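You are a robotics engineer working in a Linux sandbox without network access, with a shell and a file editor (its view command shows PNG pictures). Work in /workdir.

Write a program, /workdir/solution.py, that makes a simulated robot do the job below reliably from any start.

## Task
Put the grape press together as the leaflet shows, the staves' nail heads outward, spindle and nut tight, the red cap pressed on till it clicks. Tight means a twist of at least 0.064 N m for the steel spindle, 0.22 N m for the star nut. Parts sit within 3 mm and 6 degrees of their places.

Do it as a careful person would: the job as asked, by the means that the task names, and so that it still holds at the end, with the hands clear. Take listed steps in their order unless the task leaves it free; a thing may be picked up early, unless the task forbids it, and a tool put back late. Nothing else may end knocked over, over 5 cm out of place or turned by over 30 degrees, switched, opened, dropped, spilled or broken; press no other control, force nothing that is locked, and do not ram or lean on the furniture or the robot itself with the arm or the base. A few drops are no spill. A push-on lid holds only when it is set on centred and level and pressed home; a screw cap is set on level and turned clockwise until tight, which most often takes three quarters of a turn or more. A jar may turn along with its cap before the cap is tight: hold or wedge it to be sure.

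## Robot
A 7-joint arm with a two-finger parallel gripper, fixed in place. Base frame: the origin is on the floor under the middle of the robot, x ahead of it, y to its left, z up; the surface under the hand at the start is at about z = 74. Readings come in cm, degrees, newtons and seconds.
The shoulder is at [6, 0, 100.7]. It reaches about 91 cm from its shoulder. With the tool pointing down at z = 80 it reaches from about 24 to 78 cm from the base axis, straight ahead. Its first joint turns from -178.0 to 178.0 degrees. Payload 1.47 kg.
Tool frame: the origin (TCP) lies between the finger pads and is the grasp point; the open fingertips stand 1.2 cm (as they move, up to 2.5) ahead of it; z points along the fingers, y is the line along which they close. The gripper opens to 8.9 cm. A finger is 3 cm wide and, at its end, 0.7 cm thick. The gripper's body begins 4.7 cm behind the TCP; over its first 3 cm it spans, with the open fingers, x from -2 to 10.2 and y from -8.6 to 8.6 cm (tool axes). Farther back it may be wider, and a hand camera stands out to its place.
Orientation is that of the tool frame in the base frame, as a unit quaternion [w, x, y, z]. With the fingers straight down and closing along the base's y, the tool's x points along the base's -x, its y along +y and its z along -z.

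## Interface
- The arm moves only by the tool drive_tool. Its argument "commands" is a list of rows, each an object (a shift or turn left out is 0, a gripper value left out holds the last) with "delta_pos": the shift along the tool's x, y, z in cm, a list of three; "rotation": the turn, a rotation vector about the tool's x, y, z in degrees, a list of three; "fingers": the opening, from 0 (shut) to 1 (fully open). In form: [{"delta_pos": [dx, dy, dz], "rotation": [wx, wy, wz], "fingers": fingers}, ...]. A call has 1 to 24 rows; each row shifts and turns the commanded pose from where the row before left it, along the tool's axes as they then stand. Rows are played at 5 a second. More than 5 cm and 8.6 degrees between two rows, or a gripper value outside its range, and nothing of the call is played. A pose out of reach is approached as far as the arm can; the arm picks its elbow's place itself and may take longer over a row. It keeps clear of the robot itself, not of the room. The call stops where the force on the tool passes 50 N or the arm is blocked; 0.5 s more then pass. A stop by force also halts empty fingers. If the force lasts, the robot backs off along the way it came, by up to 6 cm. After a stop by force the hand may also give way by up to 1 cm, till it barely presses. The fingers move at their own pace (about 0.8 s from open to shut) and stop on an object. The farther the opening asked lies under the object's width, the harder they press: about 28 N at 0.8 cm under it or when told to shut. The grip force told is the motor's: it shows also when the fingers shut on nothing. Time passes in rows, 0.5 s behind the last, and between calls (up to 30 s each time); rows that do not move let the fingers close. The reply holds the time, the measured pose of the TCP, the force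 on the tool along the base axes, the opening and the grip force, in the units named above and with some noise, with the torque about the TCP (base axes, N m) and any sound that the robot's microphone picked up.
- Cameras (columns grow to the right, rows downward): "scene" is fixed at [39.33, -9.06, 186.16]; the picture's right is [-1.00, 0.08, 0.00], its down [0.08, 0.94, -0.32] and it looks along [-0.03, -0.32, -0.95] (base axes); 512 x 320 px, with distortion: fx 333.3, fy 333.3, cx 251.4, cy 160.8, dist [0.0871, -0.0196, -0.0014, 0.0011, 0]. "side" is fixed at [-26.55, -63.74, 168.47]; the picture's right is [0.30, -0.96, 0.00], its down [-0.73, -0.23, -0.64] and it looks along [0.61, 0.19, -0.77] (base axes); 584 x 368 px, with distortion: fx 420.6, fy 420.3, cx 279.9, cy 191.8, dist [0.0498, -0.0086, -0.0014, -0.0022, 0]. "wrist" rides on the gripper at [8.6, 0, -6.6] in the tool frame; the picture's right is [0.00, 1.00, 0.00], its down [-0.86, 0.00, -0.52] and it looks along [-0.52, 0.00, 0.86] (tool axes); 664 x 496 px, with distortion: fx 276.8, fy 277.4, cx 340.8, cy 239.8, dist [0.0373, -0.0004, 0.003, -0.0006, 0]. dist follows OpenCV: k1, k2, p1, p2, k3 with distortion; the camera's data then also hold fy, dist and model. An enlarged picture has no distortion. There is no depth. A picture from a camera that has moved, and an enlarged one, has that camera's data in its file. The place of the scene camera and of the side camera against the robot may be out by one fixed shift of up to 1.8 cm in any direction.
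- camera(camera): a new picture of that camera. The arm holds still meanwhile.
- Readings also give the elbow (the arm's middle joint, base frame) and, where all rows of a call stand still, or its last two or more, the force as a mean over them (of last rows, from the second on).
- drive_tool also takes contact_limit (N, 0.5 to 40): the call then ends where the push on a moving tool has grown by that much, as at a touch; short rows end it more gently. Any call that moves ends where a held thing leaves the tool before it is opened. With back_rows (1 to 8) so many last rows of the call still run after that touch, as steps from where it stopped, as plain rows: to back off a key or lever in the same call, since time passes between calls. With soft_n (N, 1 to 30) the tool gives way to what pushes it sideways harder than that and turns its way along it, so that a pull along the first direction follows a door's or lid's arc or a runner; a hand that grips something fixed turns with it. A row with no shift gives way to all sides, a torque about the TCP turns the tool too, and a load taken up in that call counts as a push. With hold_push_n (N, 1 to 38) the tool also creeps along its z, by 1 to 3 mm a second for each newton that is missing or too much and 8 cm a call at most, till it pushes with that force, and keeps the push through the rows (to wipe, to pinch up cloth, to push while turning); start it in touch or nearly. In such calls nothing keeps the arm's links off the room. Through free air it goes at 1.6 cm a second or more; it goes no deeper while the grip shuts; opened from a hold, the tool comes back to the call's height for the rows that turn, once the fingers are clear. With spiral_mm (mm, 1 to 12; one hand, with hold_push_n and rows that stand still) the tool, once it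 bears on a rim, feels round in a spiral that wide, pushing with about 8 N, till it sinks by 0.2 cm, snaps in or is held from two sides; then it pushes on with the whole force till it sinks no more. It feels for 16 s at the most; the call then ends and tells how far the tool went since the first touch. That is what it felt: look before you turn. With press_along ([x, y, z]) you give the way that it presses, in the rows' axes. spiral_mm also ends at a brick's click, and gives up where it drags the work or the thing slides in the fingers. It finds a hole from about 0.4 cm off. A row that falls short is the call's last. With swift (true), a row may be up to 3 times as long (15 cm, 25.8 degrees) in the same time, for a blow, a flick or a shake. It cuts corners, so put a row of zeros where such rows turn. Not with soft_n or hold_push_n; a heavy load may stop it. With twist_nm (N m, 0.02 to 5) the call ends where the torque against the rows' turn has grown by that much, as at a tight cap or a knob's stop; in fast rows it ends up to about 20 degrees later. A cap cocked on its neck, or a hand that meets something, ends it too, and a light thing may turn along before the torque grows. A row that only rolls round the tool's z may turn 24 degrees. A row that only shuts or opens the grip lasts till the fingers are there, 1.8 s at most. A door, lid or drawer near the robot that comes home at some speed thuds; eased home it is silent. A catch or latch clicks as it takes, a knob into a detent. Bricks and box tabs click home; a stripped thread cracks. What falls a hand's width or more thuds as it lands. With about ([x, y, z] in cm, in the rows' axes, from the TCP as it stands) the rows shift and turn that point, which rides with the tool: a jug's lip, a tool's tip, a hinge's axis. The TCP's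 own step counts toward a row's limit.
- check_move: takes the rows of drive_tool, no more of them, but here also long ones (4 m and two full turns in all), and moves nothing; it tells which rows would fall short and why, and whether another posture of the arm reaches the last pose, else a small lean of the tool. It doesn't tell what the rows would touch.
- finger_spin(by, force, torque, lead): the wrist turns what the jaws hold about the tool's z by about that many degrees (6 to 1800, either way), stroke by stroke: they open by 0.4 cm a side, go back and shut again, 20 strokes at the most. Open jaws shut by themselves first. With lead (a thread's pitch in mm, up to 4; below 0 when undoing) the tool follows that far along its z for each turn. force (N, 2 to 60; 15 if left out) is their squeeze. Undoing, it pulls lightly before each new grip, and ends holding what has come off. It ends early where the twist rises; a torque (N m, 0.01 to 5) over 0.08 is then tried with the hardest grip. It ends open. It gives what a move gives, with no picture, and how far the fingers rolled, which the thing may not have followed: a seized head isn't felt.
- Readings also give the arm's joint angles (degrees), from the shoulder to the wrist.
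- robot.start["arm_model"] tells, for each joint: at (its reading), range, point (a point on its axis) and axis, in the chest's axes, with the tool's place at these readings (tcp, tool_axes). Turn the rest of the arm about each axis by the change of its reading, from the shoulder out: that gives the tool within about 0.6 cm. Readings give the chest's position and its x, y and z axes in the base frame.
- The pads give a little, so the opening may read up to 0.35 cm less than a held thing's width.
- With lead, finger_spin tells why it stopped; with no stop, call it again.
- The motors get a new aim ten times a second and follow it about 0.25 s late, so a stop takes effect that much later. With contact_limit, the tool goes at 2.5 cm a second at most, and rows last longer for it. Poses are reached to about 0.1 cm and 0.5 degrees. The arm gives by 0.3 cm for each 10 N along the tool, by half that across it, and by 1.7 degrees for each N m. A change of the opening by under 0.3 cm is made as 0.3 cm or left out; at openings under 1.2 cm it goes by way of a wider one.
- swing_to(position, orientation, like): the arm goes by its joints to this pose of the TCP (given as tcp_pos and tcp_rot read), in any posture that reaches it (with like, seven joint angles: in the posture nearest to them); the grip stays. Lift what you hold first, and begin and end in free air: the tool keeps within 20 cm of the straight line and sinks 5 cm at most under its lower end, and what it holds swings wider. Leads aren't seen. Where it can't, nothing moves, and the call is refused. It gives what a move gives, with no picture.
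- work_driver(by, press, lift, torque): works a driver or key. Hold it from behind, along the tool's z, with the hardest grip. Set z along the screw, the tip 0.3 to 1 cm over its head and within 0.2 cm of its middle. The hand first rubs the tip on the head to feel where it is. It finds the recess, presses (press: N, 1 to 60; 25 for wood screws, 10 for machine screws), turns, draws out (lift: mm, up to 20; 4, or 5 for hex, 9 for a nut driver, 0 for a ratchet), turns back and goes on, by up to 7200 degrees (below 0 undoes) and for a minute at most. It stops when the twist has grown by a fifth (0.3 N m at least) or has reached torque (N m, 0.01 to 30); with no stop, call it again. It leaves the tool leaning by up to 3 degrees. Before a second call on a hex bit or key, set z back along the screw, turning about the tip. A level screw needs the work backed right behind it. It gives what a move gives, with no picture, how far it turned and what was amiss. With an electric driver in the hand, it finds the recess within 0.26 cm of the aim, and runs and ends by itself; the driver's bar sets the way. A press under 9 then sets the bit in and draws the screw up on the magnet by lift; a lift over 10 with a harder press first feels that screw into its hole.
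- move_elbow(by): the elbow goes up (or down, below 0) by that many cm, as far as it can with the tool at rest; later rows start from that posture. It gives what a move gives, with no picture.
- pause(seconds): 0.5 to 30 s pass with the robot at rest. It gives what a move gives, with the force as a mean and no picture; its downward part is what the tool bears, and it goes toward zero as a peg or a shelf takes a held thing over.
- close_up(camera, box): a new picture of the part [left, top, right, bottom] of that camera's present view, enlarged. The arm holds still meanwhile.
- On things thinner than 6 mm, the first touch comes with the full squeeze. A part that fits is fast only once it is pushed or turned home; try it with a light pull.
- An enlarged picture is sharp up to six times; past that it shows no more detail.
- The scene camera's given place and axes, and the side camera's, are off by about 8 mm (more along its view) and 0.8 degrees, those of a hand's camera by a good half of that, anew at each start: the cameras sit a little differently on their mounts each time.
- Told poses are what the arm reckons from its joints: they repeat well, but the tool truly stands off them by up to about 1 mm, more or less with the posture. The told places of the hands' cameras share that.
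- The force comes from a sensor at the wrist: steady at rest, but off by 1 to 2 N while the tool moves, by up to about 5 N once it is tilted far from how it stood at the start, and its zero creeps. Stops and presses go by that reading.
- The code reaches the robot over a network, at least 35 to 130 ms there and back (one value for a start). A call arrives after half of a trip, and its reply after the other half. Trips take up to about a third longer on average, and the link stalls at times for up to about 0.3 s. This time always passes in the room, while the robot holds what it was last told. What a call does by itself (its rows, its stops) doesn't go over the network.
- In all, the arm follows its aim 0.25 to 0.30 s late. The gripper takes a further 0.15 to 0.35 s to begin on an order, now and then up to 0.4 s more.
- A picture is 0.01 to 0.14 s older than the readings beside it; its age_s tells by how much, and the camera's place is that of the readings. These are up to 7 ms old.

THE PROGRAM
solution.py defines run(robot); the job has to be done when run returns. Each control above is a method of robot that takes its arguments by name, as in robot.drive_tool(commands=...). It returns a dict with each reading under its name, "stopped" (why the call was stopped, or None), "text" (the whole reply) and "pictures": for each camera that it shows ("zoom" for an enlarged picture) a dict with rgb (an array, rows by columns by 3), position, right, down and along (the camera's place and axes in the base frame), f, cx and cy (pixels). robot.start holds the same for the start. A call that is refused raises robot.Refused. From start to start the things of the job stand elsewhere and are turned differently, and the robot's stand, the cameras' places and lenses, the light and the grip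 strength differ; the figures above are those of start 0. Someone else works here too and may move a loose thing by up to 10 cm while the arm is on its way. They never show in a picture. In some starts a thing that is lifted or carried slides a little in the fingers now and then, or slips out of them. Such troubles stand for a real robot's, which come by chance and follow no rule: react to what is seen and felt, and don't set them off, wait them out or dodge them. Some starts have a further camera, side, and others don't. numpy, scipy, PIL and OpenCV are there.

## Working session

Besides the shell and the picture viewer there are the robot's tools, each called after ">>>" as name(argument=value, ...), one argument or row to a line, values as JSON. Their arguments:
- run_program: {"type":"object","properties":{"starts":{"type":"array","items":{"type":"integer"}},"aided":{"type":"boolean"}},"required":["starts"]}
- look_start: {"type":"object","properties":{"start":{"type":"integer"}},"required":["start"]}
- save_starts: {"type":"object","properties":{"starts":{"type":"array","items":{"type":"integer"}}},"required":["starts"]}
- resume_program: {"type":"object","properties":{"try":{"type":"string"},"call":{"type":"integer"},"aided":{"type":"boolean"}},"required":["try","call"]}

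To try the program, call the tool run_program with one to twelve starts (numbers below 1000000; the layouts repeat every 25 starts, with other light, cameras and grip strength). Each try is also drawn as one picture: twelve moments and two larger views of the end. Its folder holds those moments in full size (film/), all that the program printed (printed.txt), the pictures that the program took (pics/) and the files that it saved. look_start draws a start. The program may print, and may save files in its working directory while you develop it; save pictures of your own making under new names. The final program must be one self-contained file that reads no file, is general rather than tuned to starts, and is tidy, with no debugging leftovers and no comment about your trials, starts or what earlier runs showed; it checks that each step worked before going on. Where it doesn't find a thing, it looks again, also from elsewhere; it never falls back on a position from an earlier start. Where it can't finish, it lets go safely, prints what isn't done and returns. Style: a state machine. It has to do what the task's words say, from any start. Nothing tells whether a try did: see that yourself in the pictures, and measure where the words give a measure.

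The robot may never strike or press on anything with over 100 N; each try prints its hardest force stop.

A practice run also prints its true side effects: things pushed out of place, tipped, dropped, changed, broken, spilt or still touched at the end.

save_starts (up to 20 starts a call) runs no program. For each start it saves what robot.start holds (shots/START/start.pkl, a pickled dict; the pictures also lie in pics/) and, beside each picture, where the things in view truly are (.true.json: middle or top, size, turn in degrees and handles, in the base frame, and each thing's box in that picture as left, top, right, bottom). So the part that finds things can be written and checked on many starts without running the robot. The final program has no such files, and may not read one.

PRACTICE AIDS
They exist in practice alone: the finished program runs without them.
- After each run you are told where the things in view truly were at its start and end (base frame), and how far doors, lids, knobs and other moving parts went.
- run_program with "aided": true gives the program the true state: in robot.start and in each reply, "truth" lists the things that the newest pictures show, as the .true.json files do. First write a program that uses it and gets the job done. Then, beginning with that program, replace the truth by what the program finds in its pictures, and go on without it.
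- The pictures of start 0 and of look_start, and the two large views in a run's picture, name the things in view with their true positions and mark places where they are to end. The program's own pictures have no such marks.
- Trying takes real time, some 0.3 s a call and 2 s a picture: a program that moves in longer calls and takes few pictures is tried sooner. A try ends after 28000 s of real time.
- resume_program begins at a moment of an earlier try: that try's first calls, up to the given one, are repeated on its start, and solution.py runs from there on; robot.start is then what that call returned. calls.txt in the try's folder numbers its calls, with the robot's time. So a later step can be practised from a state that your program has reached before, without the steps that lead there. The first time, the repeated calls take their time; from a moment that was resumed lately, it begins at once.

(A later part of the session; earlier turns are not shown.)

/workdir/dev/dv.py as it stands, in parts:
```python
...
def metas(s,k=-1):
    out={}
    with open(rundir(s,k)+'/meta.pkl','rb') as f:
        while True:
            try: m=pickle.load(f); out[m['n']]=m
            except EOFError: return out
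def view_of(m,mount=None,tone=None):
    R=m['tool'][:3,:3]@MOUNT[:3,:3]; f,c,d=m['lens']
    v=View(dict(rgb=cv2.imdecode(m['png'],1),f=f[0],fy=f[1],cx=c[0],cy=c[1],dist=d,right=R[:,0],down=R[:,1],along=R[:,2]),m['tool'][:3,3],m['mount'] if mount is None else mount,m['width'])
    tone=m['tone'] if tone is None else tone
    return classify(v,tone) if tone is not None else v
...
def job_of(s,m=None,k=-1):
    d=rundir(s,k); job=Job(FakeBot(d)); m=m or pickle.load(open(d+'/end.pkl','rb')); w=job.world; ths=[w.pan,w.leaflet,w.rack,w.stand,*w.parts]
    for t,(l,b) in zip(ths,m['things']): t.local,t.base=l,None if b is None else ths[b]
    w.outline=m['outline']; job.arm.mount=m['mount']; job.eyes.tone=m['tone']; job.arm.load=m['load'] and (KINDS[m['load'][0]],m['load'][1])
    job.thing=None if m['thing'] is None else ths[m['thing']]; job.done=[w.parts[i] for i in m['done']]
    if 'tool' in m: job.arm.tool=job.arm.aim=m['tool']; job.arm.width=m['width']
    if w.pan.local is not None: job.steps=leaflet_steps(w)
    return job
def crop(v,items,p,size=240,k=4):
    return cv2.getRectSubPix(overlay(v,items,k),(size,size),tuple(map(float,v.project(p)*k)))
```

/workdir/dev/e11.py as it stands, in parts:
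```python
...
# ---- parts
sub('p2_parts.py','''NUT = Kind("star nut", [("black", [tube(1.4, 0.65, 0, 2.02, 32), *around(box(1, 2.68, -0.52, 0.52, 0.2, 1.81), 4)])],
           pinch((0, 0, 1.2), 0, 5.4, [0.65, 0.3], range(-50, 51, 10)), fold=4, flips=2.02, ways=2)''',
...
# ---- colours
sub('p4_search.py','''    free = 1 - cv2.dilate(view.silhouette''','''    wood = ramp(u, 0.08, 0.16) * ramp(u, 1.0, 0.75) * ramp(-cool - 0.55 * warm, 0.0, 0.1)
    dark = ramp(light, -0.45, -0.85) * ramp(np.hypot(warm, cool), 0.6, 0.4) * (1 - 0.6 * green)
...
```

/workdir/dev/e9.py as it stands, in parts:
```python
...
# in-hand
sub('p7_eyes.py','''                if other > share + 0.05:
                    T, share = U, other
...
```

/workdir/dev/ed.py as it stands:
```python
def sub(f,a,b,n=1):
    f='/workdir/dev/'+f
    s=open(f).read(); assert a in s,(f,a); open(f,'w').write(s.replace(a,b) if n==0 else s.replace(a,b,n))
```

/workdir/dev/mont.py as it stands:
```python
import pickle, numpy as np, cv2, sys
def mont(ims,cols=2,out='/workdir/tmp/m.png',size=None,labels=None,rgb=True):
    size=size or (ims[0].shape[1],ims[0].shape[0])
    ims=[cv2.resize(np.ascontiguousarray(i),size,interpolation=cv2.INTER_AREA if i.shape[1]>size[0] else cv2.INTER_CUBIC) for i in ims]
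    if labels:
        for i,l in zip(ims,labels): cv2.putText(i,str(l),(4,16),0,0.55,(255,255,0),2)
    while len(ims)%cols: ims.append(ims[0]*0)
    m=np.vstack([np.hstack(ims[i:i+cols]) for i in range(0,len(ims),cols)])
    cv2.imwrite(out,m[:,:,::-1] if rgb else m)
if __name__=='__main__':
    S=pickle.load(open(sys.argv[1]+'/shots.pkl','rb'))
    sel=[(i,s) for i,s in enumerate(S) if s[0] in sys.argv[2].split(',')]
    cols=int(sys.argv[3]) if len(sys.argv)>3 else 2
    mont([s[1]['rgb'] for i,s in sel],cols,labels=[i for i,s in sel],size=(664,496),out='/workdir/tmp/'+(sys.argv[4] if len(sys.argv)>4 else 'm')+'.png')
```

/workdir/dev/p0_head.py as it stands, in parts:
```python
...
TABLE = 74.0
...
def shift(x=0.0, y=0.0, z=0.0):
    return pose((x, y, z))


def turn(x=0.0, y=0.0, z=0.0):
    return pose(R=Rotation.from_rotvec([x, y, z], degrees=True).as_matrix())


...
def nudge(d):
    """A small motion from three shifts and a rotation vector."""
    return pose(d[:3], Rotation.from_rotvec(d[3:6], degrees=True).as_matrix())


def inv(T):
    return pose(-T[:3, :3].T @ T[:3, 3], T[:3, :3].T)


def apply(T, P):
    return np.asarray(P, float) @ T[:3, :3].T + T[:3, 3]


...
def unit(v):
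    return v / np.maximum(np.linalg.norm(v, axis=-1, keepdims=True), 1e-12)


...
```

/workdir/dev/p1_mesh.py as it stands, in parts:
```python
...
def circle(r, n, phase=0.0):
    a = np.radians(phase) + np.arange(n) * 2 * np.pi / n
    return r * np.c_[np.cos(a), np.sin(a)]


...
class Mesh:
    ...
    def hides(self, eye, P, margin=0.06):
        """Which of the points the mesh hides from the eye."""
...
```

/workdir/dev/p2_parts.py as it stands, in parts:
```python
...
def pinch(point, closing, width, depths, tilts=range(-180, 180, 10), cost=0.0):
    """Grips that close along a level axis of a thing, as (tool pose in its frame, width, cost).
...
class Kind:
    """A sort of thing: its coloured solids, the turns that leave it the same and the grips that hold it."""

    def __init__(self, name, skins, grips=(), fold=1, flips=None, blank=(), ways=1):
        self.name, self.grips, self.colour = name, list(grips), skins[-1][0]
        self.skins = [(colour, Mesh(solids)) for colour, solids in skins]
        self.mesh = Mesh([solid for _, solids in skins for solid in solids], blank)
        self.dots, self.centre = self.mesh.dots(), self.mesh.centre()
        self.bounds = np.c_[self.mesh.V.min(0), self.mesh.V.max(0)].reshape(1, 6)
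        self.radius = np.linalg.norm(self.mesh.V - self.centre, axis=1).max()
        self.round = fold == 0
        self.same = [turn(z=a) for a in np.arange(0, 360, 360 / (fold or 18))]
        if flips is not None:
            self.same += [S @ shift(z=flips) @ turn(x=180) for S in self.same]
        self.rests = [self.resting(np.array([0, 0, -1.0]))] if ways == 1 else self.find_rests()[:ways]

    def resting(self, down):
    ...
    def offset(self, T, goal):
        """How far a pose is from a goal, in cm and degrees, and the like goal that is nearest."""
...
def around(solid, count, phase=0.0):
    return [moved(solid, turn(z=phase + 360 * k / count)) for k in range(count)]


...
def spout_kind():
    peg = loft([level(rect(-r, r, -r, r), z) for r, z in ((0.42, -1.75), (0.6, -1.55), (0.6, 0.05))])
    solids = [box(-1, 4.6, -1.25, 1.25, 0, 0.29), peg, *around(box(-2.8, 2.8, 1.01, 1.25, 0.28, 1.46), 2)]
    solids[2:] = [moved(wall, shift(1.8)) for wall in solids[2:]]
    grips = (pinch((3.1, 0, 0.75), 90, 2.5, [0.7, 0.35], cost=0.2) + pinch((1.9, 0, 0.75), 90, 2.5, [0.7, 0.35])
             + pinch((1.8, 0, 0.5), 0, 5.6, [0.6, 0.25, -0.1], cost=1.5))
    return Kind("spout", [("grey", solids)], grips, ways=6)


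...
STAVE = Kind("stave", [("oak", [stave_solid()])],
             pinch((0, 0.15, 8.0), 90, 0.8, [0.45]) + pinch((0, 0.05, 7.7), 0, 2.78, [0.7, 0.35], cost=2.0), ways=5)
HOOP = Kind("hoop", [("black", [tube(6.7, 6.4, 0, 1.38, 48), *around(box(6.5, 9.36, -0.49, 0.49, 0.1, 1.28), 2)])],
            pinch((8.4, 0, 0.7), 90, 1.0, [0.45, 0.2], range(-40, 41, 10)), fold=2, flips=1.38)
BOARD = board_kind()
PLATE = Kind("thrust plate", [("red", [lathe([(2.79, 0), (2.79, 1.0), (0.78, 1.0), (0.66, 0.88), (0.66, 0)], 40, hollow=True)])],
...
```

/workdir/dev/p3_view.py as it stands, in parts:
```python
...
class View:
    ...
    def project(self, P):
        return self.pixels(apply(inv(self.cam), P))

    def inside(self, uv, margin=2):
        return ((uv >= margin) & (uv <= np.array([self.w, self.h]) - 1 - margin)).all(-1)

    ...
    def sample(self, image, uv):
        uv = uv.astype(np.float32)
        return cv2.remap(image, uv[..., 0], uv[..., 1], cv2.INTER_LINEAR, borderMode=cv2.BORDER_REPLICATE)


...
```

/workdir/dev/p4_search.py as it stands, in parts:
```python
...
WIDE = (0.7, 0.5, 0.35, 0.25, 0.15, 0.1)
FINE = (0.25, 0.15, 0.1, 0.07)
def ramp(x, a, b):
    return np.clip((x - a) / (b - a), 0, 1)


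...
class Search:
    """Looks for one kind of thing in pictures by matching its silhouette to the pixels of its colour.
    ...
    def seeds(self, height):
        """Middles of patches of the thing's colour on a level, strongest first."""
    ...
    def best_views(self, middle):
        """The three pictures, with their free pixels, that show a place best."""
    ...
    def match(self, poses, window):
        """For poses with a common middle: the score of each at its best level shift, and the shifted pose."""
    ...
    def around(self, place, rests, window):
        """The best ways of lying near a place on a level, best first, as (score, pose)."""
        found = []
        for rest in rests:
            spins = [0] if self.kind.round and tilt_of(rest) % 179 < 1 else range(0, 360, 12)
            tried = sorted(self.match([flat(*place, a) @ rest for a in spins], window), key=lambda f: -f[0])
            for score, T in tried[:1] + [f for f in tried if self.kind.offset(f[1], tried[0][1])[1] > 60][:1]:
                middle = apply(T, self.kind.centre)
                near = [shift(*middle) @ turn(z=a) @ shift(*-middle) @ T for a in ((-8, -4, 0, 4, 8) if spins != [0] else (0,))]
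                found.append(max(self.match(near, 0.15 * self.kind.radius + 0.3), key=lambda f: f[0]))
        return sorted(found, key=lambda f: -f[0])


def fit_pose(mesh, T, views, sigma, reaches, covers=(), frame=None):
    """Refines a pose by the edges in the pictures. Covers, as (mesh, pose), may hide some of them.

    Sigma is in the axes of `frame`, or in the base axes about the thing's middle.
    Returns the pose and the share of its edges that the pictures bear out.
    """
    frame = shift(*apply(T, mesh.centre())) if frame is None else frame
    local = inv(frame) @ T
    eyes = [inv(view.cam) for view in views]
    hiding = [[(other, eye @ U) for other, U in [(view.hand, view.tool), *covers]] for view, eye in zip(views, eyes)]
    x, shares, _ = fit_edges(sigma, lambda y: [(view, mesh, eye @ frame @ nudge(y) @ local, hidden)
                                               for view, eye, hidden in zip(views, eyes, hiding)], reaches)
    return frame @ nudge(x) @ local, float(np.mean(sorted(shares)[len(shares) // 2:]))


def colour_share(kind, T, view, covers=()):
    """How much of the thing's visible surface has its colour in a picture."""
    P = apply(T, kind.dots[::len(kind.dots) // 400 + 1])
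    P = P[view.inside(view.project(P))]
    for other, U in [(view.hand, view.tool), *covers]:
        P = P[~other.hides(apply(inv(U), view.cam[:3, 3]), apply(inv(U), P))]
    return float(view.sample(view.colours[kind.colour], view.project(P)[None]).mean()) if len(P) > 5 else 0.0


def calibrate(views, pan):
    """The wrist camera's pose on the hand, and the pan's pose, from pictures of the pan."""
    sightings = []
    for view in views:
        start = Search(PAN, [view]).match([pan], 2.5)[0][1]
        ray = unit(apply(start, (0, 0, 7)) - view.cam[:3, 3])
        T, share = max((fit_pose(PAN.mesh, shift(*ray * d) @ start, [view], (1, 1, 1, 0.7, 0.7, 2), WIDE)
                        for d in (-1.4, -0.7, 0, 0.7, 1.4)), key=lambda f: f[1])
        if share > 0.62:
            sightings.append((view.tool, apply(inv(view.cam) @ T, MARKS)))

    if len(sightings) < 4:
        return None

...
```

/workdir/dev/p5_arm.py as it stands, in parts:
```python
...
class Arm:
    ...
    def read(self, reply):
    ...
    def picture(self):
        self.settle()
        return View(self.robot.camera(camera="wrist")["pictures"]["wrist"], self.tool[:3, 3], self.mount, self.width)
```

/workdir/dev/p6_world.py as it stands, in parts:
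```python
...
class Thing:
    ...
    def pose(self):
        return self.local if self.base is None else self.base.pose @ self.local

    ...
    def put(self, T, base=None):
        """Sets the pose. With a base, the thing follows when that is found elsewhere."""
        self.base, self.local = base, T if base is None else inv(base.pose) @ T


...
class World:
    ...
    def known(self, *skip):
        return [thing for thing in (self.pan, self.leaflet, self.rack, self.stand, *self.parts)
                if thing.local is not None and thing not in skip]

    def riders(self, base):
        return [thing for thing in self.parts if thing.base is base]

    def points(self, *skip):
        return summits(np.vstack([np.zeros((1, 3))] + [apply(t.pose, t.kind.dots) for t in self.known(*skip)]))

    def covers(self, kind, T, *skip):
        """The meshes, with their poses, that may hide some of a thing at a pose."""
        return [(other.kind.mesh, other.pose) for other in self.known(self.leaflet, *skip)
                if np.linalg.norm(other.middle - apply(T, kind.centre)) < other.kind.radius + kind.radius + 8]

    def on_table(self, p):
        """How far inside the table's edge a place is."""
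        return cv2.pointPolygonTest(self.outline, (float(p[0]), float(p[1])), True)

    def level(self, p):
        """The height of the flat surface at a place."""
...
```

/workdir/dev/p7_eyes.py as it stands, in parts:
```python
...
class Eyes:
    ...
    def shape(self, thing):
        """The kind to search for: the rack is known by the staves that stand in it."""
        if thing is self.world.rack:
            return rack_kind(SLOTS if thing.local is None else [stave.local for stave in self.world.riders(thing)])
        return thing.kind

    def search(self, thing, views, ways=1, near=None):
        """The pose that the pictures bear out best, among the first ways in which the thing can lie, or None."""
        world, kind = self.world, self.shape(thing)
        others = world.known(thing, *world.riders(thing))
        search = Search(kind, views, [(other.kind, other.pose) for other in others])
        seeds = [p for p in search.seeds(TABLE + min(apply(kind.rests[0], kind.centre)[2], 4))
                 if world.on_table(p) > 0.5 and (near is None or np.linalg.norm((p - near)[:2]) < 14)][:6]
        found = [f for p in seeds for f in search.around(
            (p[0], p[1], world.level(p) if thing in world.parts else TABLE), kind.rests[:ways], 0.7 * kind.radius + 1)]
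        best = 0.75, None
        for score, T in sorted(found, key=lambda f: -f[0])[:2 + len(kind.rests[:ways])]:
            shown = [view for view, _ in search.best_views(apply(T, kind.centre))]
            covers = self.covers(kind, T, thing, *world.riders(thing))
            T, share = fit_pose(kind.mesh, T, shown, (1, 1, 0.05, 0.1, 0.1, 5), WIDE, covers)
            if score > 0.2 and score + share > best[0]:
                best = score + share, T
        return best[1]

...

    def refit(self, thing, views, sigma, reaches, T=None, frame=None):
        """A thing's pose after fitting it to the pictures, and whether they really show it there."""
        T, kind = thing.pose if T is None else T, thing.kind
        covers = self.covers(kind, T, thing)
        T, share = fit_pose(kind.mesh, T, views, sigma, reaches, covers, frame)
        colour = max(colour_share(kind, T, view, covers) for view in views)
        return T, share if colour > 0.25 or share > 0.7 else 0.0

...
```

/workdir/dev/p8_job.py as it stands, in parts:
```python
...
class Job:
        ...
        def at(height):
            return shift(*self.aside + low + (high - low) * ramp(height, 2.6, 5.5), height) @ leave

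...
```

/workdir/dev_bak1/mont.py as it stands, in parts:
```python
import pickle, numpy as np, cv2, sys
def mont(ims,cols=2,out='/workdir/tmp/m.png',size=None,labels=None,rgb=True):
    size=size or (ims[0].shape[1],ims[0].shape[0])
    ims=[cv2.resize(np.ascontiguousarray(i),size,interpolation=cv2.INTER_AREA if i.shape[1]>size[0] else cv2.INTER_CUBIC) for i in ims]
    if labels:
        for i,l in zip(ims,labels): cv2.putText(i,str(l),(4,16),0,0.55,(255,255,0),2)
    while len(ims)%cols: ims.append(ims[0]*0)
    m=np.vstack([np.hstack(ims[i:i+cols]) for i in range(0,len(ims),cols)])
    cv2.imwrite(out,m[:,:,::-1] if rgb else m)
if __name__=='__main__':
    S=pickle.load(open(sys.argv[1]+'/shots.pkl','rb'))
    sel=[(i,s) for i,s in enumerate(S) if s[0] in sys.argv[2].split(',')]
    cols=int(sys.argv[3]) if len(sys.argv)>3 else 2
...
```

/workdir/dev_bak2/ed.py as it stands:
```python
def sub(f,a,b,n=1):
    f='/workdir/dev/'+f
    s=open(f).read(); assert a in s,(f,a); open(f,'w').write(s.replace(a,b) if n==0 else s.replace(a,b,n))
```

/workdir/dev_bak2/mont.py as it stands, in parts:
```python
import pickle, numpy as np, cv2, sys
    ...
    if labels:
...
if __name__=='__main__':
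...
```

```bash
cd /workdir/dev && cat > e12.py <<'EOF'
from ed import sub
sub('p4_search.py','''        return sorted(found, key=lambda f: -f[0])


def fit_pose''','''        return sorted(found, key=lambda f: -f[0])

    def hull(self, place, half, cell, ground):
        """A block of cells about a place: near 1 where all pictures show the thing's colour, -1 under the ground points."""
        corner, size = np.array([place[0] - half, place[1] - half, TABLE - 3 * cell]), int(2 * half / cell) + 1
        ground = ground[(np.abs(ground - place)[:, :2] < half).all(1)]
        heights = np.full((size, size), TABLE)
        np.maximum.at(heights, tuple(np.int32((ground - corner)[:, :2] / cell).T), ground[:, 2])
        heights = ndimage.grey_erosion(ndimage.grey_closing(heights, 3), 3).reshape(-1, 1)
        layers = int((heights.max() - TABLE + 2 * self.kind.radius) / cell) + 4
        P = corner + cell * (np.moveaxis(np.indices((size, size, layers)), 0, -1).reshape(size * size, layers, 3) + 0.5)
        evidence = []
        for view, free in self.best_views(place):
            uv = view.project(P)
            shown = cv2.dilate(view.colours[self.kind.colour], np.ones((3, 3), np.uint8)) * free + 0.6 * (1 - free)
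            evidence.append(np.where(view.inside(uv), view.sample(shown, uv), 0.6))
        cells = np.where(P[..., 2] < heights - 0.3, -1, np.mean(evidence, 0) ** 2)
        return np.pad(cells.reshape(size, size, layers), 1), corner - cell

    def anyhow(self, place, window, ground, count):
        """Different poses at any slant near a place that keep best within the hull, found by trial and improvement."""
        kind, random = self.kind, np.random.default_rng(0)
        cell = (kind.radius + window) / 36
        hull, corner = self.hull(place, kind.radius + window, cell, ground)
        dots = kind.dots[random.permutation(len(kind.dots))[:100]] - kind.centre

        def score(spins, middles):
            cells = np.int32((dots @ spins.inv().as_matrix() + middles[:, None] - corner) / cell)
            return hull[tuple(np.moveaxis(cells.clip(0, np.array(hull.shape) - 1), -1, 0))].mean(1)

        odds = np.maximum(hull, 0).ravel() ** 4 + 1e-12
        starts = np.unravel_index(random.choice(hull.size, 6000, p=odds / odds.sum()), hull.shape)
        spins = Rotation.from_quat(random.normal(size=(6000, 4)))
        middles = corner + cell * np.transpose(starts) - spins.apply(random.choice(dots, 6000))
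        scores = score(spins, middles)
        for number, step in zip(np.geomspace(1200, 150, 120).astype(int), np.geomspace(0.3, 0.025, 120)):
            best = np.argsort(-scores)[:number]
            spins, middles, scores = spins[best], middles[best], scores[best]
            turned = Rotation.from_rotvec(random.normal(0, step, (number, 3))) * spins
            shifted = middles + random.normal(0, 0.4 * step * kind.radius, (number, 3))
            tried = score(turned, shifted)
            better = tried > scores
            spins = Rotation.from_quat(np.where(better[:, None], turned.as_quat(), spins.as_quat()))
            middles[better], scores[better] = shifted[better], tried[better]
        poses = []
        for k in np.argsort(-scores):
            T = pose(middles[k], spins[k].as_matrix()) @ shift(*-kind.centre)
            if len(poses) < count and all(gap > 1.5 or angle > 25 for gap, angle, _ in (kind.offset(T, U) for U in poses)):
                poses.append(T)
        return poses


def fit_pose''')
EOF
python e12.py && cat > t24.py <<'EOF'
from dv import *
import time
ims=[]
cases=[('023_start2',13,None),('023_start6',13,None),('023_start11',13,None),('023_start0',None,np.array([62.3,-24,79.]))]
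for r,ti,p in cases:
    M=metas(r)
    ns=[n for n in M if M[n]['state']=='examine' and M[n]['thing']==13][-3:] if ti else [n for n in M if M[n]['state'] in('trace_drop','find','examine')][:4]
    job=job_of(r,M[ns[-1]]); w=job.world; th=job.thing; V=[view_of(M[n]) for n in ns]
    p=th.middle if p is None else p; kind=th.kind
    S=Search(kind,V,[(o.kind,o.pose) for o in w.known(th)]); t0=time.time()
    Ts=S.anyhow(p,3 if ti else 6,w.points(th),6); print(r,ns,'t',time.time()-t0)
    res=[]
    for T in Ts:
        t0=time.time()
        U,s=fit_pose(kind.mesh,T,V,(0.5,0.5,0.5,10,10,10),WIDE+FINE[-1:],job.eyes.covers(kind,T,th)); m=S.match([U],0)[0][0]
        print('  ',apply(U,kind.centre),-U[2,:3],'moved',np.round(kind.offset(U,T)[:2],1),'share %.2f match %.2f'%(s,m),'low %.2f'%(apply(U,kind.mesh.V)[:,2].min()-74),'%.1fs'%(time.time()-t0)); res.append((s+.6*m,U))
    U=max(res,key=lambda f:f[0])[1]
    for v in V[-3:]: ims.append(crop(v,[(kind.mesh,U)],apply(U,kind.centre),400,2))
mont(ims,6,size=(260,260))
EOF
python t24.py
```

```text
023_start2 [68, 69, 70] t 0.37101006507873535
   [78.972 36.8   75.453] [ 0.392  0.013 -0.92 ] moved [0.5 8. ] share 0.86 match 0.87 low 0.04 0.0s
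   [79.008 35.677 75.717] [-0.566 -0.82  -0.081] moved [0.2 5.7] share 0.44 match 0.52 low -0.64 0.0s
   [78.949 35.961 76.137] [-0.802  0.562 -0.201] moved [0.1 1.5] share 0.42 match 0.64 low -0.47 0.0s
   [78.897 35.953 75.074] [-0.389  0.171 -0.905] moved [ 0.6 11.7] share 0.59 match 0.85 low -1.38 0.0s
   [78.713 35.918 75.343] [-0.7   -0.685 -0.202] moved [0.3 6.8] share 0.43 match 0.67 low -1.17 0.0s
   [78.738 35.748 75.799] [-0.768 -0.551  0.326] moved [0.2 8.5] share 0.43 match 0.59 low -1.12 0.0s
023_start6 [66, 67, 68] t 0.38056373596191406
   [38.419 35.581 75.348] [-0.005  0.901 -0.433] moved [0.3 1.3] share 0.87 match 0.90 low 0.07 0.0s
   [38.366 35.519 75.709] [-0.515  0.854 -0.069] moved [0.2 4. ] share 0.40 match 0.66 low -0.57 0.0s
   [38.422 35.573 75.376] [-0.049  0.961 -0.272] moved [ 0.2 14.8] share 0.49 match 0.82 low 0.03 0.0s
   [39.296 35.317 75.352] [ 0.007 -0.9   -0.436] moved [0.2 6.6] share 0.84 match 0.80 low 0.08 0.0s
   [38.397 35.496 75.414] [ 0.014  0.834 -0.552] moved [ 0.4 19.8] share 0.70 match 0.87 low -0.00 0.0s
   [39.566 35.613 75.302] [-0.071  0.976 -0.205] moved [0.2 3. ] share 0.39 match 0.54 low -0.11 0.0s
023_start11 [81, 82, 83] t 0.3702657222747803
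   [26.555 39.16  76.426] [-0.844  0.525 -0.106] moved [0.3 5.1] share 0.35 match 0.51 low -0.22 0.0s
   [26.807 39.451 76.435] [-0.671 -0.741  0.003] moved [0.1 6.1] share 0.42 match 0.67 low -0.06 0.0s
   [26.84  39.197 76.525] [-0.577  0.801  0.163] moved [0.3 2.3] share 0.36 match 0.65 low -0.04 0.0s
   [26.947 39.605 76.174] [-0.157 -0.087 -0.984] moved [0.3 6. ] share 0.81 match 0.85 low 0.01 0.0s
   [27.59  39.386 77.094] [ 0.799  0.586 -0.135] moved [0.1 2.2] share 0.38 match 0.47 low -0.26 0.0s
   [27.528 39.712 76.803] [0.461 0.88  0.111] moved [0.1 5.8] share 0.36 match 0.63 low 0.05 0.0s
023_start0 [22, 23, 24, 25] t 0.37178659439086914
   [ 61.088 -22.979  80.282] [-0.116  0.313  0.943] moved [0.4 6.4] share 0.51 match 0.53 low 1.63 0.1s
   [ 61.555 -24.015  80.598] [-0.504  0.326  0.8  ] moved [0.3 7.3] share 0.53 match 0.50 low 2.13 0.1s
   [ 61.287 -23.095  80.424] [ 0.143 -0.309  0.94 ] moved [0.2 5.3] share 0.45 match 0.58 low 1.91 0.1s
   [ 61.287 -23.208  80.484] [ 0.147  0.254 -0.956] moved [0.4 7.1] share 0.38 match 0.54 low 2.14 0.1s
   [ 61.28  -22.908  80.307] [ 0.023 -0.322 -0.946] moved [0.2 3.8] share 0.37 match 0.58 low 2.13 0.1s
   [ 61.963 -23.71   80.42 ] [-0.566 -0.021  0.824] moved [0.2 2.1] share 0.42 match 0.48 low 1.93 0.1s
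```

View /workdir/tmp/m.png

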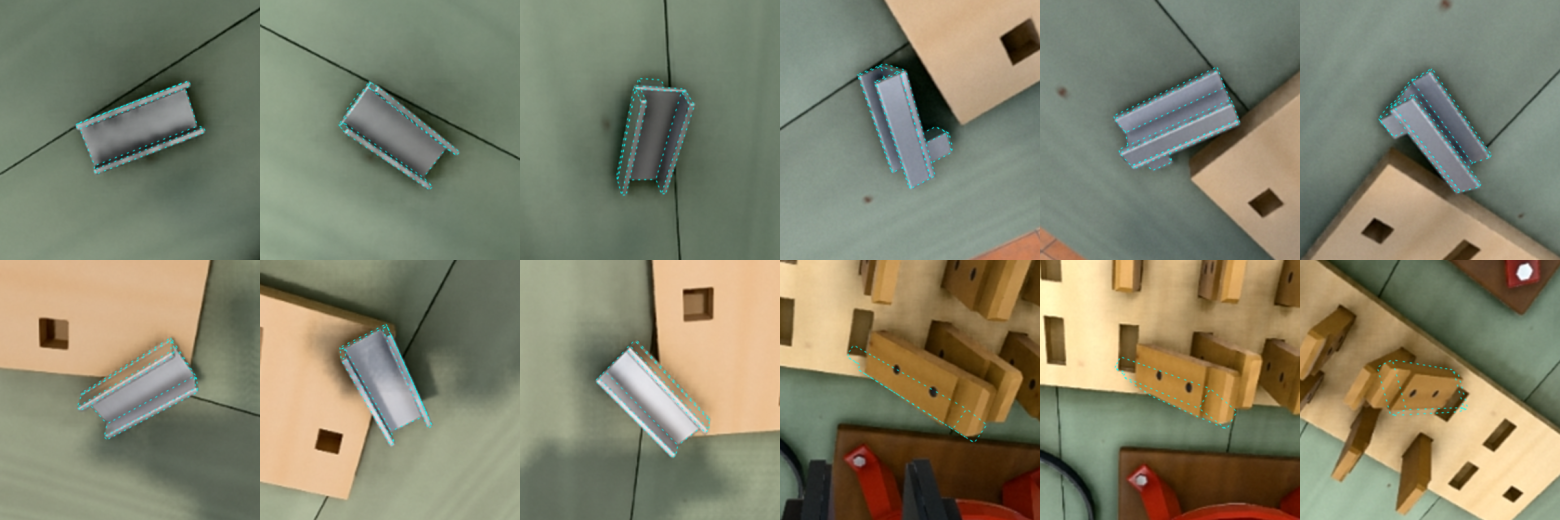

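```bash
cd /workdir/dev && cat > t25.py <<'EOF'
from dv import *
r='023_start11'; M=metas(r); ns=[81,82,83]; job=job_of(r,M[83]); w=job.world; V=[view_of(M[n]) for n in ns]
p=np.array([26.947,39.605,76.174])
mont([crop(v,[],p,520,5) for v in V],3,size=(480,480))
print(apply(inv(w.rack.pose),p))
EOF
python t25.py
```

```text
[  2.553 -17.649   2.174]
```

View /workdir/tmp/m.png

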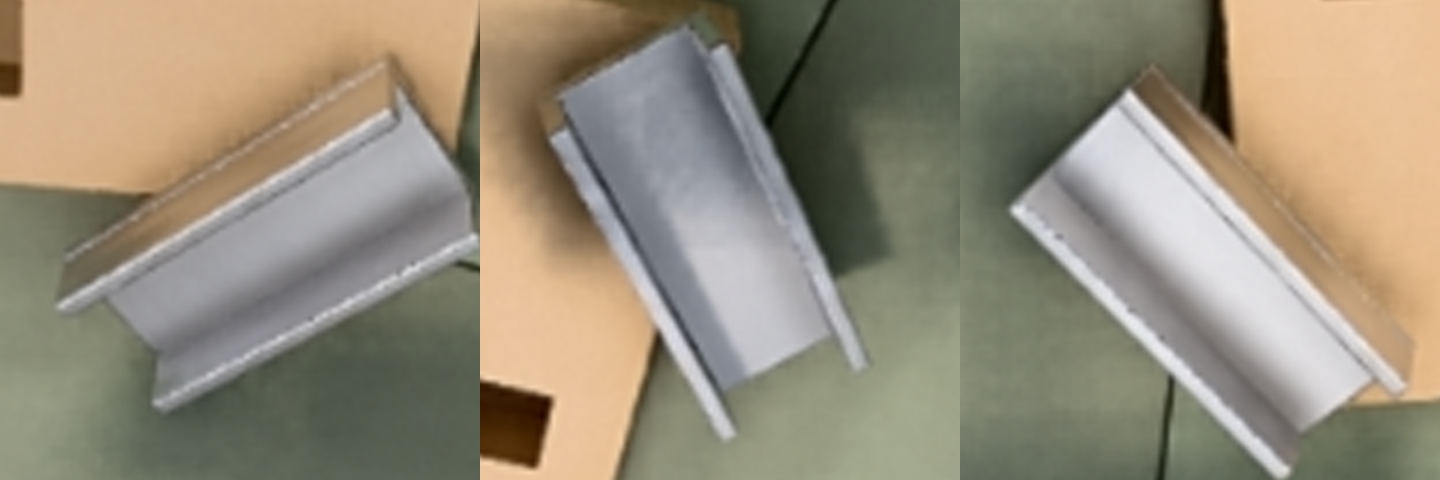

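```bash
cd /workdir/dev && cat > t26.py <<'EOF'
from dv import *
import time
ims=[]
r='023_start0'; M=metas(r); print([(n,M[n]['state']) for n in M if M[n]['state'] in('trace_drop','find','examine')])
p=np.array([62.3,-24,79.])
def nails(T,V,covers):
    out=[]
    for v in V:
        for z in (2.85,5.88):
            c=apply(T,(0,-0.56,z)); eye=v.cam[:3,3]
            if unit(eye-c)@-T[:3,1]<0.3 or not v.inside(v.project(c),6) or any(m.hides(apply(inv(U),eye),apply(inv(U),c[None]))[0] for m,U in [(v.hand,v.tool),*covers]): continue
            ring=[apply(T,np.c_[circle(r,8)[:,0],np.full(8,-.56),z+circle(r,8)[:,1]]) for r in (0.1,0.5)]
            L=[v.sample(v.soft,v.project(P)[None])[0] for P in ring]; O=[v.sample(v.colours['oak'],v.project(P)[None]).mean() for P in ring]
            out.append((round(float(np.linalg.norm(np.median(L[0],0)-np.median(L[1],0)))),round(float(O[1]-O[0]),1)))
    return out
for ns in ([22,23,24,25],[24,25,26],):
    job=job_of(r,M[ns[-1]]); w=job.world; th=job.thing; V=[view_of(M[n]) for n in ns]; kind=th.kind
    S=Search(kind,V,[(o.kind,o.pose) for o in w.known(th)]); t0=time.time()
    Ts=S.anyhow(p,6,w.points(th),24)
    res=[]
    for k,T in enumerate(Ts):
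      for F in (np.eye(4),turn(x=180),turn(y=180),turn(z=180)):
        T2=T@shift(z=4.4)@F@shift(z=-4.4); cov=job.eyes.covers(kind,T,th)
        U,s=fit_pose(kind.mesh,T2,V,(0.7,0.7,0.7,12,12,12),(0.9,0.7)+WIDE+FINE[-1:],cov); m=S.match([U],0)[0][0]
        res.append((s,m,k,U,cov))
    print(ns,time.time()-t0)
    res.sort(key=lambda f:-f[0])
    for s,m,k,U,cov in res[:7]: print('  ',k,apply(U,kind.centre),-U[2,:3],'share %.2f match %.2f'%(s,m),'low %.2f'%(apply(U,kind.mesh.V)[:,2].min()-74),nails(U,V,cov))
    U=res[0][3]
    for v in V[-3:]: ims.append(crop(v,[(kind.mesh,U)],apply(U,kind.centre),400,2))
mont(ims,6,size=(260,260))
EOF
python t26.py
```

```text
[(22, 'trace_drop'), (23, 'trace_drop'), (24, 'find'), (25, 'find'), (26, 'examine'), (27, 'examine'), (28, 'examine'), (29, 'find'), (30, 'find')]
[22, 23, 24, 25] 5.035773992538452
   9 [ 62.024 -23.832  80.37 ] [-0.335 -0.549 -0.766] share 0.55 match 0.53 low 2.38 []
   9 [ 61.884 -23.65   80.079] [ 0.322  0.533 -0.782] share 0.55 match 0.53 low 2.07 [(3, -0.0), (6, -0.0), (3, 0.0), (1, -0.0), (5, 0.0), (2, -0.0), (3, -0.0), (2, -0.0)]
   4 [ 61.147 -22.987  80.465] [-0.104  0.315  0.943] share 0.53 match 0.52 low 1.82 [(6, -0.0), (2, -0.0), (27, -0.0), (3, 0.0)]
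   9 [ 61.999 -23.823  80.327] [ 0.328 -0.548  0.769] share 0.52 match 0.53 low 2.37 []
   3 [ 61.178 -23.146  80.386] [-0.204  0.314  0.927] share 0.51 match 0.53 low 1.70 [(3, -0.0), (2, -0.0), (19, -0.0), (4, 0.0)]
   1 [ 61.515 -23.982  80.655] [ 0.517 -0.302  0.801] share 0.50 match 0.47 low 2.33 []
   0 [ 61.132 -23.085  80.325] [-0.195  0.314  0.929] share 0.49 match 0.53 low 1.64 [(1, -0.1), (2, -0.0), (10, -0.0), (2, 0.0)]
[24, 25, 26] 7.323527097702026
   7 [ 62.257 -24.034  79.868] [-0.002  0.624  0.782] share 0.78 match 0.43 low 1.93 [(73, 0.2), (8, -0.0), (74, 0.2), (13, 0.2)]
   7 [ 62.032 -23.785  79.742] [-0.072 -0.632 -0.772] share 0.60 match 0.44 low 2.05 []
   19 [ 62.791 -24.589  80.775] [ 0.001 -0.627  0.779] share 0.58 match 0.58 low 3.17 []
   7 [ 62.177 -23.864  79.93 ] [ 0.05   0.686 -0.726] share 0.56 match 0.60 low 2.46 [(7, -0.0), (108, 0.7), (5, -0.0), (56, 0.2), (34, 0.3)]
   10 [ 62.172 -24.572  80.806] [ 0.557 -0.055  0.829] share 0.55 match 0.51 low 2.31 []
   19 [ 62.476 -24.245  80.278] [-0.03  -0.614 -0.789] share 0.55 match 0.48 low 2.58 []
   0 [ 61.528 -24.072  80.355] [ 0.548 -0.163  0.82 ] share 0.55 match 0.49 low 1.91 []
```

View /workdir/tmp/m.png

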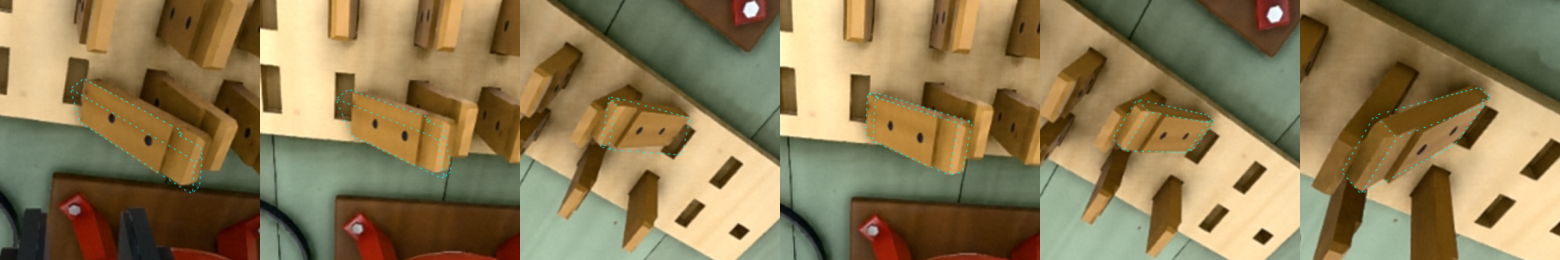

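```bash
cd /workdir/dev && cat > e13.py <<'EOF'
from ed import sub
import re
# ---- kinds
sub('p2_parts.py','''    """A sort of thing: its coloured solids, the turns that leave it the same and the grips that hold it."""

    def __init__(self, name, skins, grips=(), fold=1, flips=None, blank=(), ways=1):
        self.name, self.grips, self.colour = name, list(grips), skins[-1][0]
''','''    """A sort of thing: its coloured solids, the turns that leave it the same and the grips that hold it.

    It can lie in so many `ways`. `nails` are the places of dark nail heads on the face that looks along -y.
    """

    def __init__(self, name, skins, grips=(), fold=1, flips=None, blank=(), ways=1, nails=()):
        self.name, self.grips, self.colour, self.nails = name, list(grips), skins[-1][0], nails
''')
sub('p2_parts.py','''             pinch((0, 0.15, 8.0), 90, 0.8, [0.45]) + pinch((0, 0.05, 7.7), 0, 2.78, [0.7, 0.35], cost=2.0), ways=5)''',
'''             pinch((0, 0.15, 8.0), 90, 0.8, [0.45]) + pinch((0, 0.05, 7.7), 0, 2.78, [0.7, 0.35], cost=2.0)
             + [grip for z in (6.0, 4.0, 1.1) for grip in pinch((0, 0, z), 0, 2.78, [0.5], cost=4.2 - z / 4)]
             + [grip for z in (6.0, 1.0) for grip in pinch((0, 0, z), 90, 1.1, [0.7], cost=4.2 - z / 4)],
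             ways=5, nails=[(0, -0.56, 2.85), (0, -0.56, 5.88)])''')
sub('p2_parts.py','''             + pinch((1.8, 0, 0.5), 0, 5.6, [0.6, 0.25, -0.1], cost=1.5))
''','''             + pinch((1.8, 0, 0.5), 0, 5.6, [0.6, 0.25, -0.1], cost=1.5) + pinch((0.3, 0, 0.75), 90, 2.5, [0.6], cost=1.0)
             + [(shift(2.9, side * 0.9, 0.73) @ turn(x=-side * 90) @ G, width, cost)
                for side in (-1, 1) for G, width, cost in pinch((0, 0, 0), 90, 1.46, [0.5], range(-40, 41, 10), 2.5)])
''')
# ---- search helpers
sub('p4_search.py','''        poses = []
        for k in np.argsort(-scores):
            T = pose(middles[k], spins[k].as_matrix()) @ shift(*-kind.centre)
            if len(poses) < count and all(gap > 1.5 or angle > 25 for gap, angle, _ in (kind.offset(T, U) for U in poses)):
                poses.append(T)
        return poses
''','''        poses = [pose(middle, spin) @ shift(*-kind.centre) for middle, spin in zip(middles, spins.as_matrix())]
        return leaders(kind, zip(scores, poses), count)


def leaders(kind, rated, count):
    """Of (merit, pose) pairs, the best poses that differ clearly from each other."""
    poses = []
    for _, T in sorted(rated, key=lambda f: -f[0]):
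        if len(poses) < count and all(gap > 1.0 or angle > 20 for gap, angle, _ in (kind.offset(T, U) for U in poses)):
            poses.append(T)
    return poses
''')
sub('p4_search.py','''def colour_share(kind, T, view, covers=()):
    """How much of the thing's visible surface has its colour in a picture."""
    P = apply(T, kind.dots[::len(kind.dots) // 400 + 1])
    P = P[view.inside(view.project(P))]
    for other, U in [(view.hand, view.tool), *covers]:
        P = P[~other.hides(apply(inv(U), view.cam[:3, 3]), apply(inv(U), P))]
    return float(view.sample(view.colours[kind.colour], view.project(P)[None]).mean()) if len(P) > 5 else 0.0
''','''def in_sight(P, view, covers):
    """Those of the points that lie in a picture and are not hidden."""
    P = P[view.inside(view.project(P))]
    for other, U in [(view.hand, view.tool), *covers]:
        P = P[~other.hides(apply(inv(U), view.cam[:3, 3]), apply(inv(U), P))]
    return P


def colour_share(kind, T, view, covers=()):
    """How much of the thing's visible surface has its colour in a picture."""
    P = in_sight(apply(T, kind.dots[::len(kind.dots) // 400 + 1]), view, covers)
    return float(view.sample(view.colours[kind.colour], view.project(P)[None]).mean()) if len(P) > 5 else 0.0


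def nail_score(kind, T, views, covers):
    """From -1 to 1: whether the pictures show nail heads where a thing in this pose turns them to the camera."""
    scores = []
    for view in views if kind.nails else ():
        for p in in_sight(apply(T, kind.nails), view, covers):
            if unit(p - view.cam[:3, 3]) @ T[:3, 1] > 0.3:
                head, wood = (view.sample(view.soft, view.project(p + circle(r, 8) @ T[:3, (0, 2)].T)[None])[0] for r in (0.1, 0.5))
                scores.append(2 * ramp(np.linalg.norm(np.median(head, 0) - np.median(wood, 0)), 12, 35) - 1)
    return sum(scores) / max(len(scores), 2)
''')
s=open('p7_eyes.py').read()
a=s.index('    def search(self, thing, views'); b=s.index('    def refit(')
s=s[:a]+'''    def seeds(self, search, near=None):
        """Places on the table where the pictures show a colour that no known thing accounts for."""
        kind = search.kind
        return [p for p in search.seeds(TABLE + min(apply(kind.rests[0], kind.centre)[2], 4))
                if self.world.on_table(p) > 0.5 and (near is None or np.linalg.norm((p - near)[:2]) < 14)]

    def searcher(self, thing, views):
        others = self.world.known(thing, *self.world.riders(thing))
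        return Search(self.shape(thing), views, [(other.kind, other.pose) for other in others])

    def search(self, thing, views, ways=1, near=None):
        """The pose that the pictures bear out best, among the first ways in which the thing can lie, or None."""
        world, search = self.world, self.searcher(thing, views)
        kind, best = search.kind, (0.75, None)
        found = [f for p in self.seeds(search, near)[:6] for f in search.around(
            (p[0], p[1], world.level(p) if thing in world.parts else TABLE), kind.rests[:ways], 0.7 * kind.radius + 1)]
        for score, T in sorted(found, key=lambda f: -f[0])[:2 + len(kind.rests[:ways])]:
            shown = [view for view, _ in search.best_views(apply(T, kind.centre))]
            covers = self.covers(kind, T, thing, *world.riders(thing))
            T, share = fit_pose(kind.mesh, T, shown, (1, 1, 0.05, 0.1, 0.1, 5), WIDE, covers)
            if score > 0.2 and score + share > best[0]:
                best = score + share, T
        return best[1]

    def make_out(self, thing, search, places):
        """The pose of a part that may lie at any slant near one of the places; None if no pose is borne out."""
        kind, world, random = thing.kind, self.world, np.random.default_rng(0)
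        fellows = [other.middle for other in world.known(thing) if other.kind is kind]

        def rate(T, bonus=0.0):
            views = [view for view, _ in search.best_views(apply(T, kind.centre))]
            covers = self.covers(kind, T, thing)
            T, share = fit_pose(kind.mesh, T, views, (0.6, 0.6, 0.5, 10, 10, 10), (0.9, 0.7) + WIDE + FINE[-1:], covers)
            taken = any(np.linalg.norm(apply(T, kind.centre) - p) < 1 for p in fellows)
            sunk = max(TABLE - 0.2 - apply(T, kind.mesh.V)[:, 2].min(), 0)
            colour = search.match([T], 0)[0][0]
            return share + 0.4 * colour + 0.15 * nail_score(kind, T, views, covers) + bonus - taken - 0.3 * sunk, T

        rated = [] if thing.local is None else [rate(thing.pose, 0.04)]
        for p in places:
            rated += [rate(T) for _, T in search.around((p[0], p[1], world.level(p)), kind.rests, 3.0)[:6]]
            rated += [rate(T) for T in search.anyhow(p, 4.5, world.points(thing), 24)]
        middle = shift(*kind.bounds.reshape(3, 2).mean(1))
        for _ in range(3):
            for T in leaders(kind, rated, 3):
                jolts = [nudge(random.normal(0, (0.5, 0.5, 0.5, 14, 14, 14))) for _ in range(5)]
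                rated += [rate(T @ middle @ J @ inv(middle)) for J in jolts + [turn(x=180), turn(y=180), turn(z=180)]]
        merit, T = max(rated, key=lambda f: f[0], default=(0, None))
        return T if merit > 0.75 else None

'''+s[b:]
open('p7_eyes.py','w').write(s)
EOF
python e13.py && cat > t26.py <<'EOF'
from dv import *
import time
ims=[]
r='023_start0'; M=metas(r)
p=np.array([62.3,-24,79.])
l0=leaders
def leaders(kind,rated,count):
    rated=list(rated); globals()['R']=rated; return l0(kind,rated,count)
for ns in ([22,23],[24,25],[26,27,28],[29,30]):
    job=job_of(r,M[ns[-1]]); w=job.world; th=job.thing; th.put(None); V=[view_of(M[n]) for n in ns]; kind=th.kind; t0=time.time()
    S=job.eyes.searcher(th,V); seeds=job.eyes.seeds(S,p); print(ns,np.round(seeds[:5]))
    U=job.eyes.make_out(th,S,seeds[:2]); print(time.time()-t0,len(R))
    for T in l0(kind,R,4): print('   %.2f'%[m for m,X in R if X is T][0],apply(T,kind.centre),-T[2,:3])
    if U is not None:
        for v in V[-2:]: ims.append(crop(v,[(kind.mesh,U)],apply(U,kind.centre),400,2))
mont(ims,8,size=(200,200))
EOF
python t26.py
```

```text
[22, 23] [[ 61. -23.  78.]
 [ 61. -14.  78.]
 [ 57. -12.  78.]]Traceback (most recent call last):
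  File "/workdir/dev/t26.py", line 12, in <module>
    U=job.eyes.make_out(th,S,seeds[:2]); print(time.time()-t0,len(R))
                                                                  ^
NameError: name 'R' is not defined. Did you mean: 'r'?
```

View /workdir/tmp/m.png

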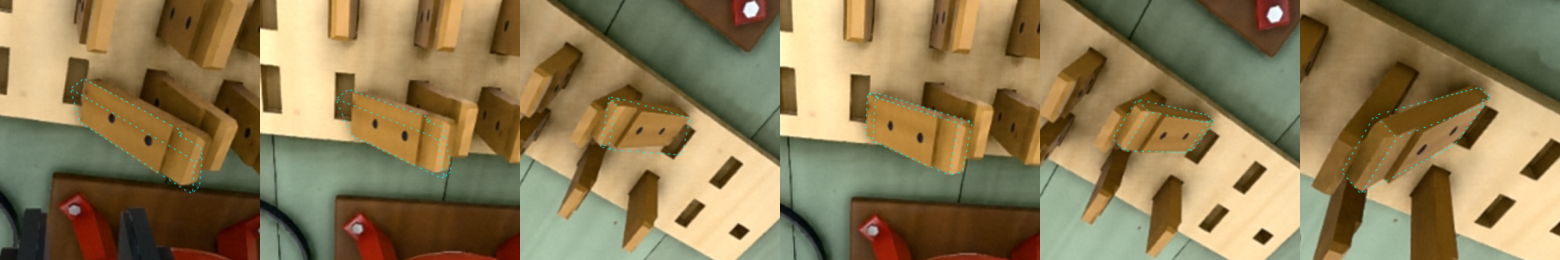

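```bash
cd /workdir/dev && cat >> dv.py <<'EOF'
RATED=[]; _l0=leaders
def leaders(kind,rated,count):
    if isinstance(rated,list): RATED[:]=[rated]
    return _l0(kind,rated,count)
def top(kind,n=3):
    R=RATED[0]
    return [([m for m,X in R if X is T][0],T) for T in _l0(kind,R,n)]
EOF
sed -i '/^l0=leaders/,+2d; s/,len(R))/)/; s/    for T in l0(kind,R,4).*/    for m,T in top(kind,4): print("   %.2f"%m,apply(T,kind.centre),-T[2,:3])/' t26.py && python t26.py
```

```text
[22, 23] [[ 61. -23.  78.]
 [ 61. -14.  78.]
 [ 57. -12.  78.]]
10.45583176612854
   0.94 [ 58.69  -15.98   77.444] [-0.991 -0.119 -0.067]
   0.90 [ 58.706 -15.881  77.16 ] [ 0.986  0.165 -0.003]
   0.87 [ 58.437 -16.242  77.506] [ 0.993 -0.117  0.024]
   0.83 [ 58.473 -16.269  77.502] [-0.993  0.116  0.017]
[24, 25] [[ 61. -23.  78.]
 [ 61. -14.  78.]
 [ 58. -18.  78.]
 [ 57. -12.  78.]]
10.498356103897095
   0.92 [ 62.43  -24.106  80.754] [0.263 0.568 0.78 ]
   0.92 [ 62.31  -23.947  80.602] [-0.266  0.54  -0.799]
   0.90 [ 62.305 -23.966  80.537] [ 0.262 -0.584 -0.768]
   0.90 [ 62.373 -24.039  80.679] [-0.276 -0.565  0.778]
[26, 27, 28] [[ 63. -29.  78.]
 [ 63. -25.  78.]
 [ 60. -35.  78.]]
17.678382873535156
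   0.71 [ 62.763 -24.539  80.598] [-0.002 -0.636  0.771]
   0.69 [ 55.589 -24.171  90.379] [-0.354  0.804  0.477]
   0.68 [ 62.638 -24.481  80.192] [-0.031 -0.693 -0.721]
   0.67 [ 62.471 -24.234  79.646] [ 0.222 -0.59  -0.776]
[29, 30] [[ 61. -23.  78.]
 [ 61. -14.  78.]
 [ 58. -18.  78.]
 [ 57. -12.  78.]]
11.968997478485107
   1.21 [ 62.226 -23.982  79.764] [-0.005  0.57  -0.822]
   1.02 [ 62.219 -23.973  79.834] [ 0.005 -0.568 -0.823]
   1.01 [ 62.291 -24.036  79.969] [0.005 0.617 0.787]
   0.98 [ 62.276 -23.914  80.333] [-0.032 -0.512  0.859]
```

```bash
cd /workdir/dev && cat > t27.py <<'EOF'
from dv import *
ims=[]
r='023_start0'; M=metas(r)
p=np.array([62.3,-24,79.])
for n in (22,24,26,27):
    job=job_of(r,M[n]); th=job.thing; th.put(None); v=view_of(M[n]); S=job.eyes.searcher(th,[v])
    e=v.colours['oak']; ims+=[v.rgb,np.uint8(np.dstack([e*S.free[0],e,1-S.free[0]])*255)]
mont(ims,4,size=(400,300))
EOF
python t27.py
```

```text
(no output)
```

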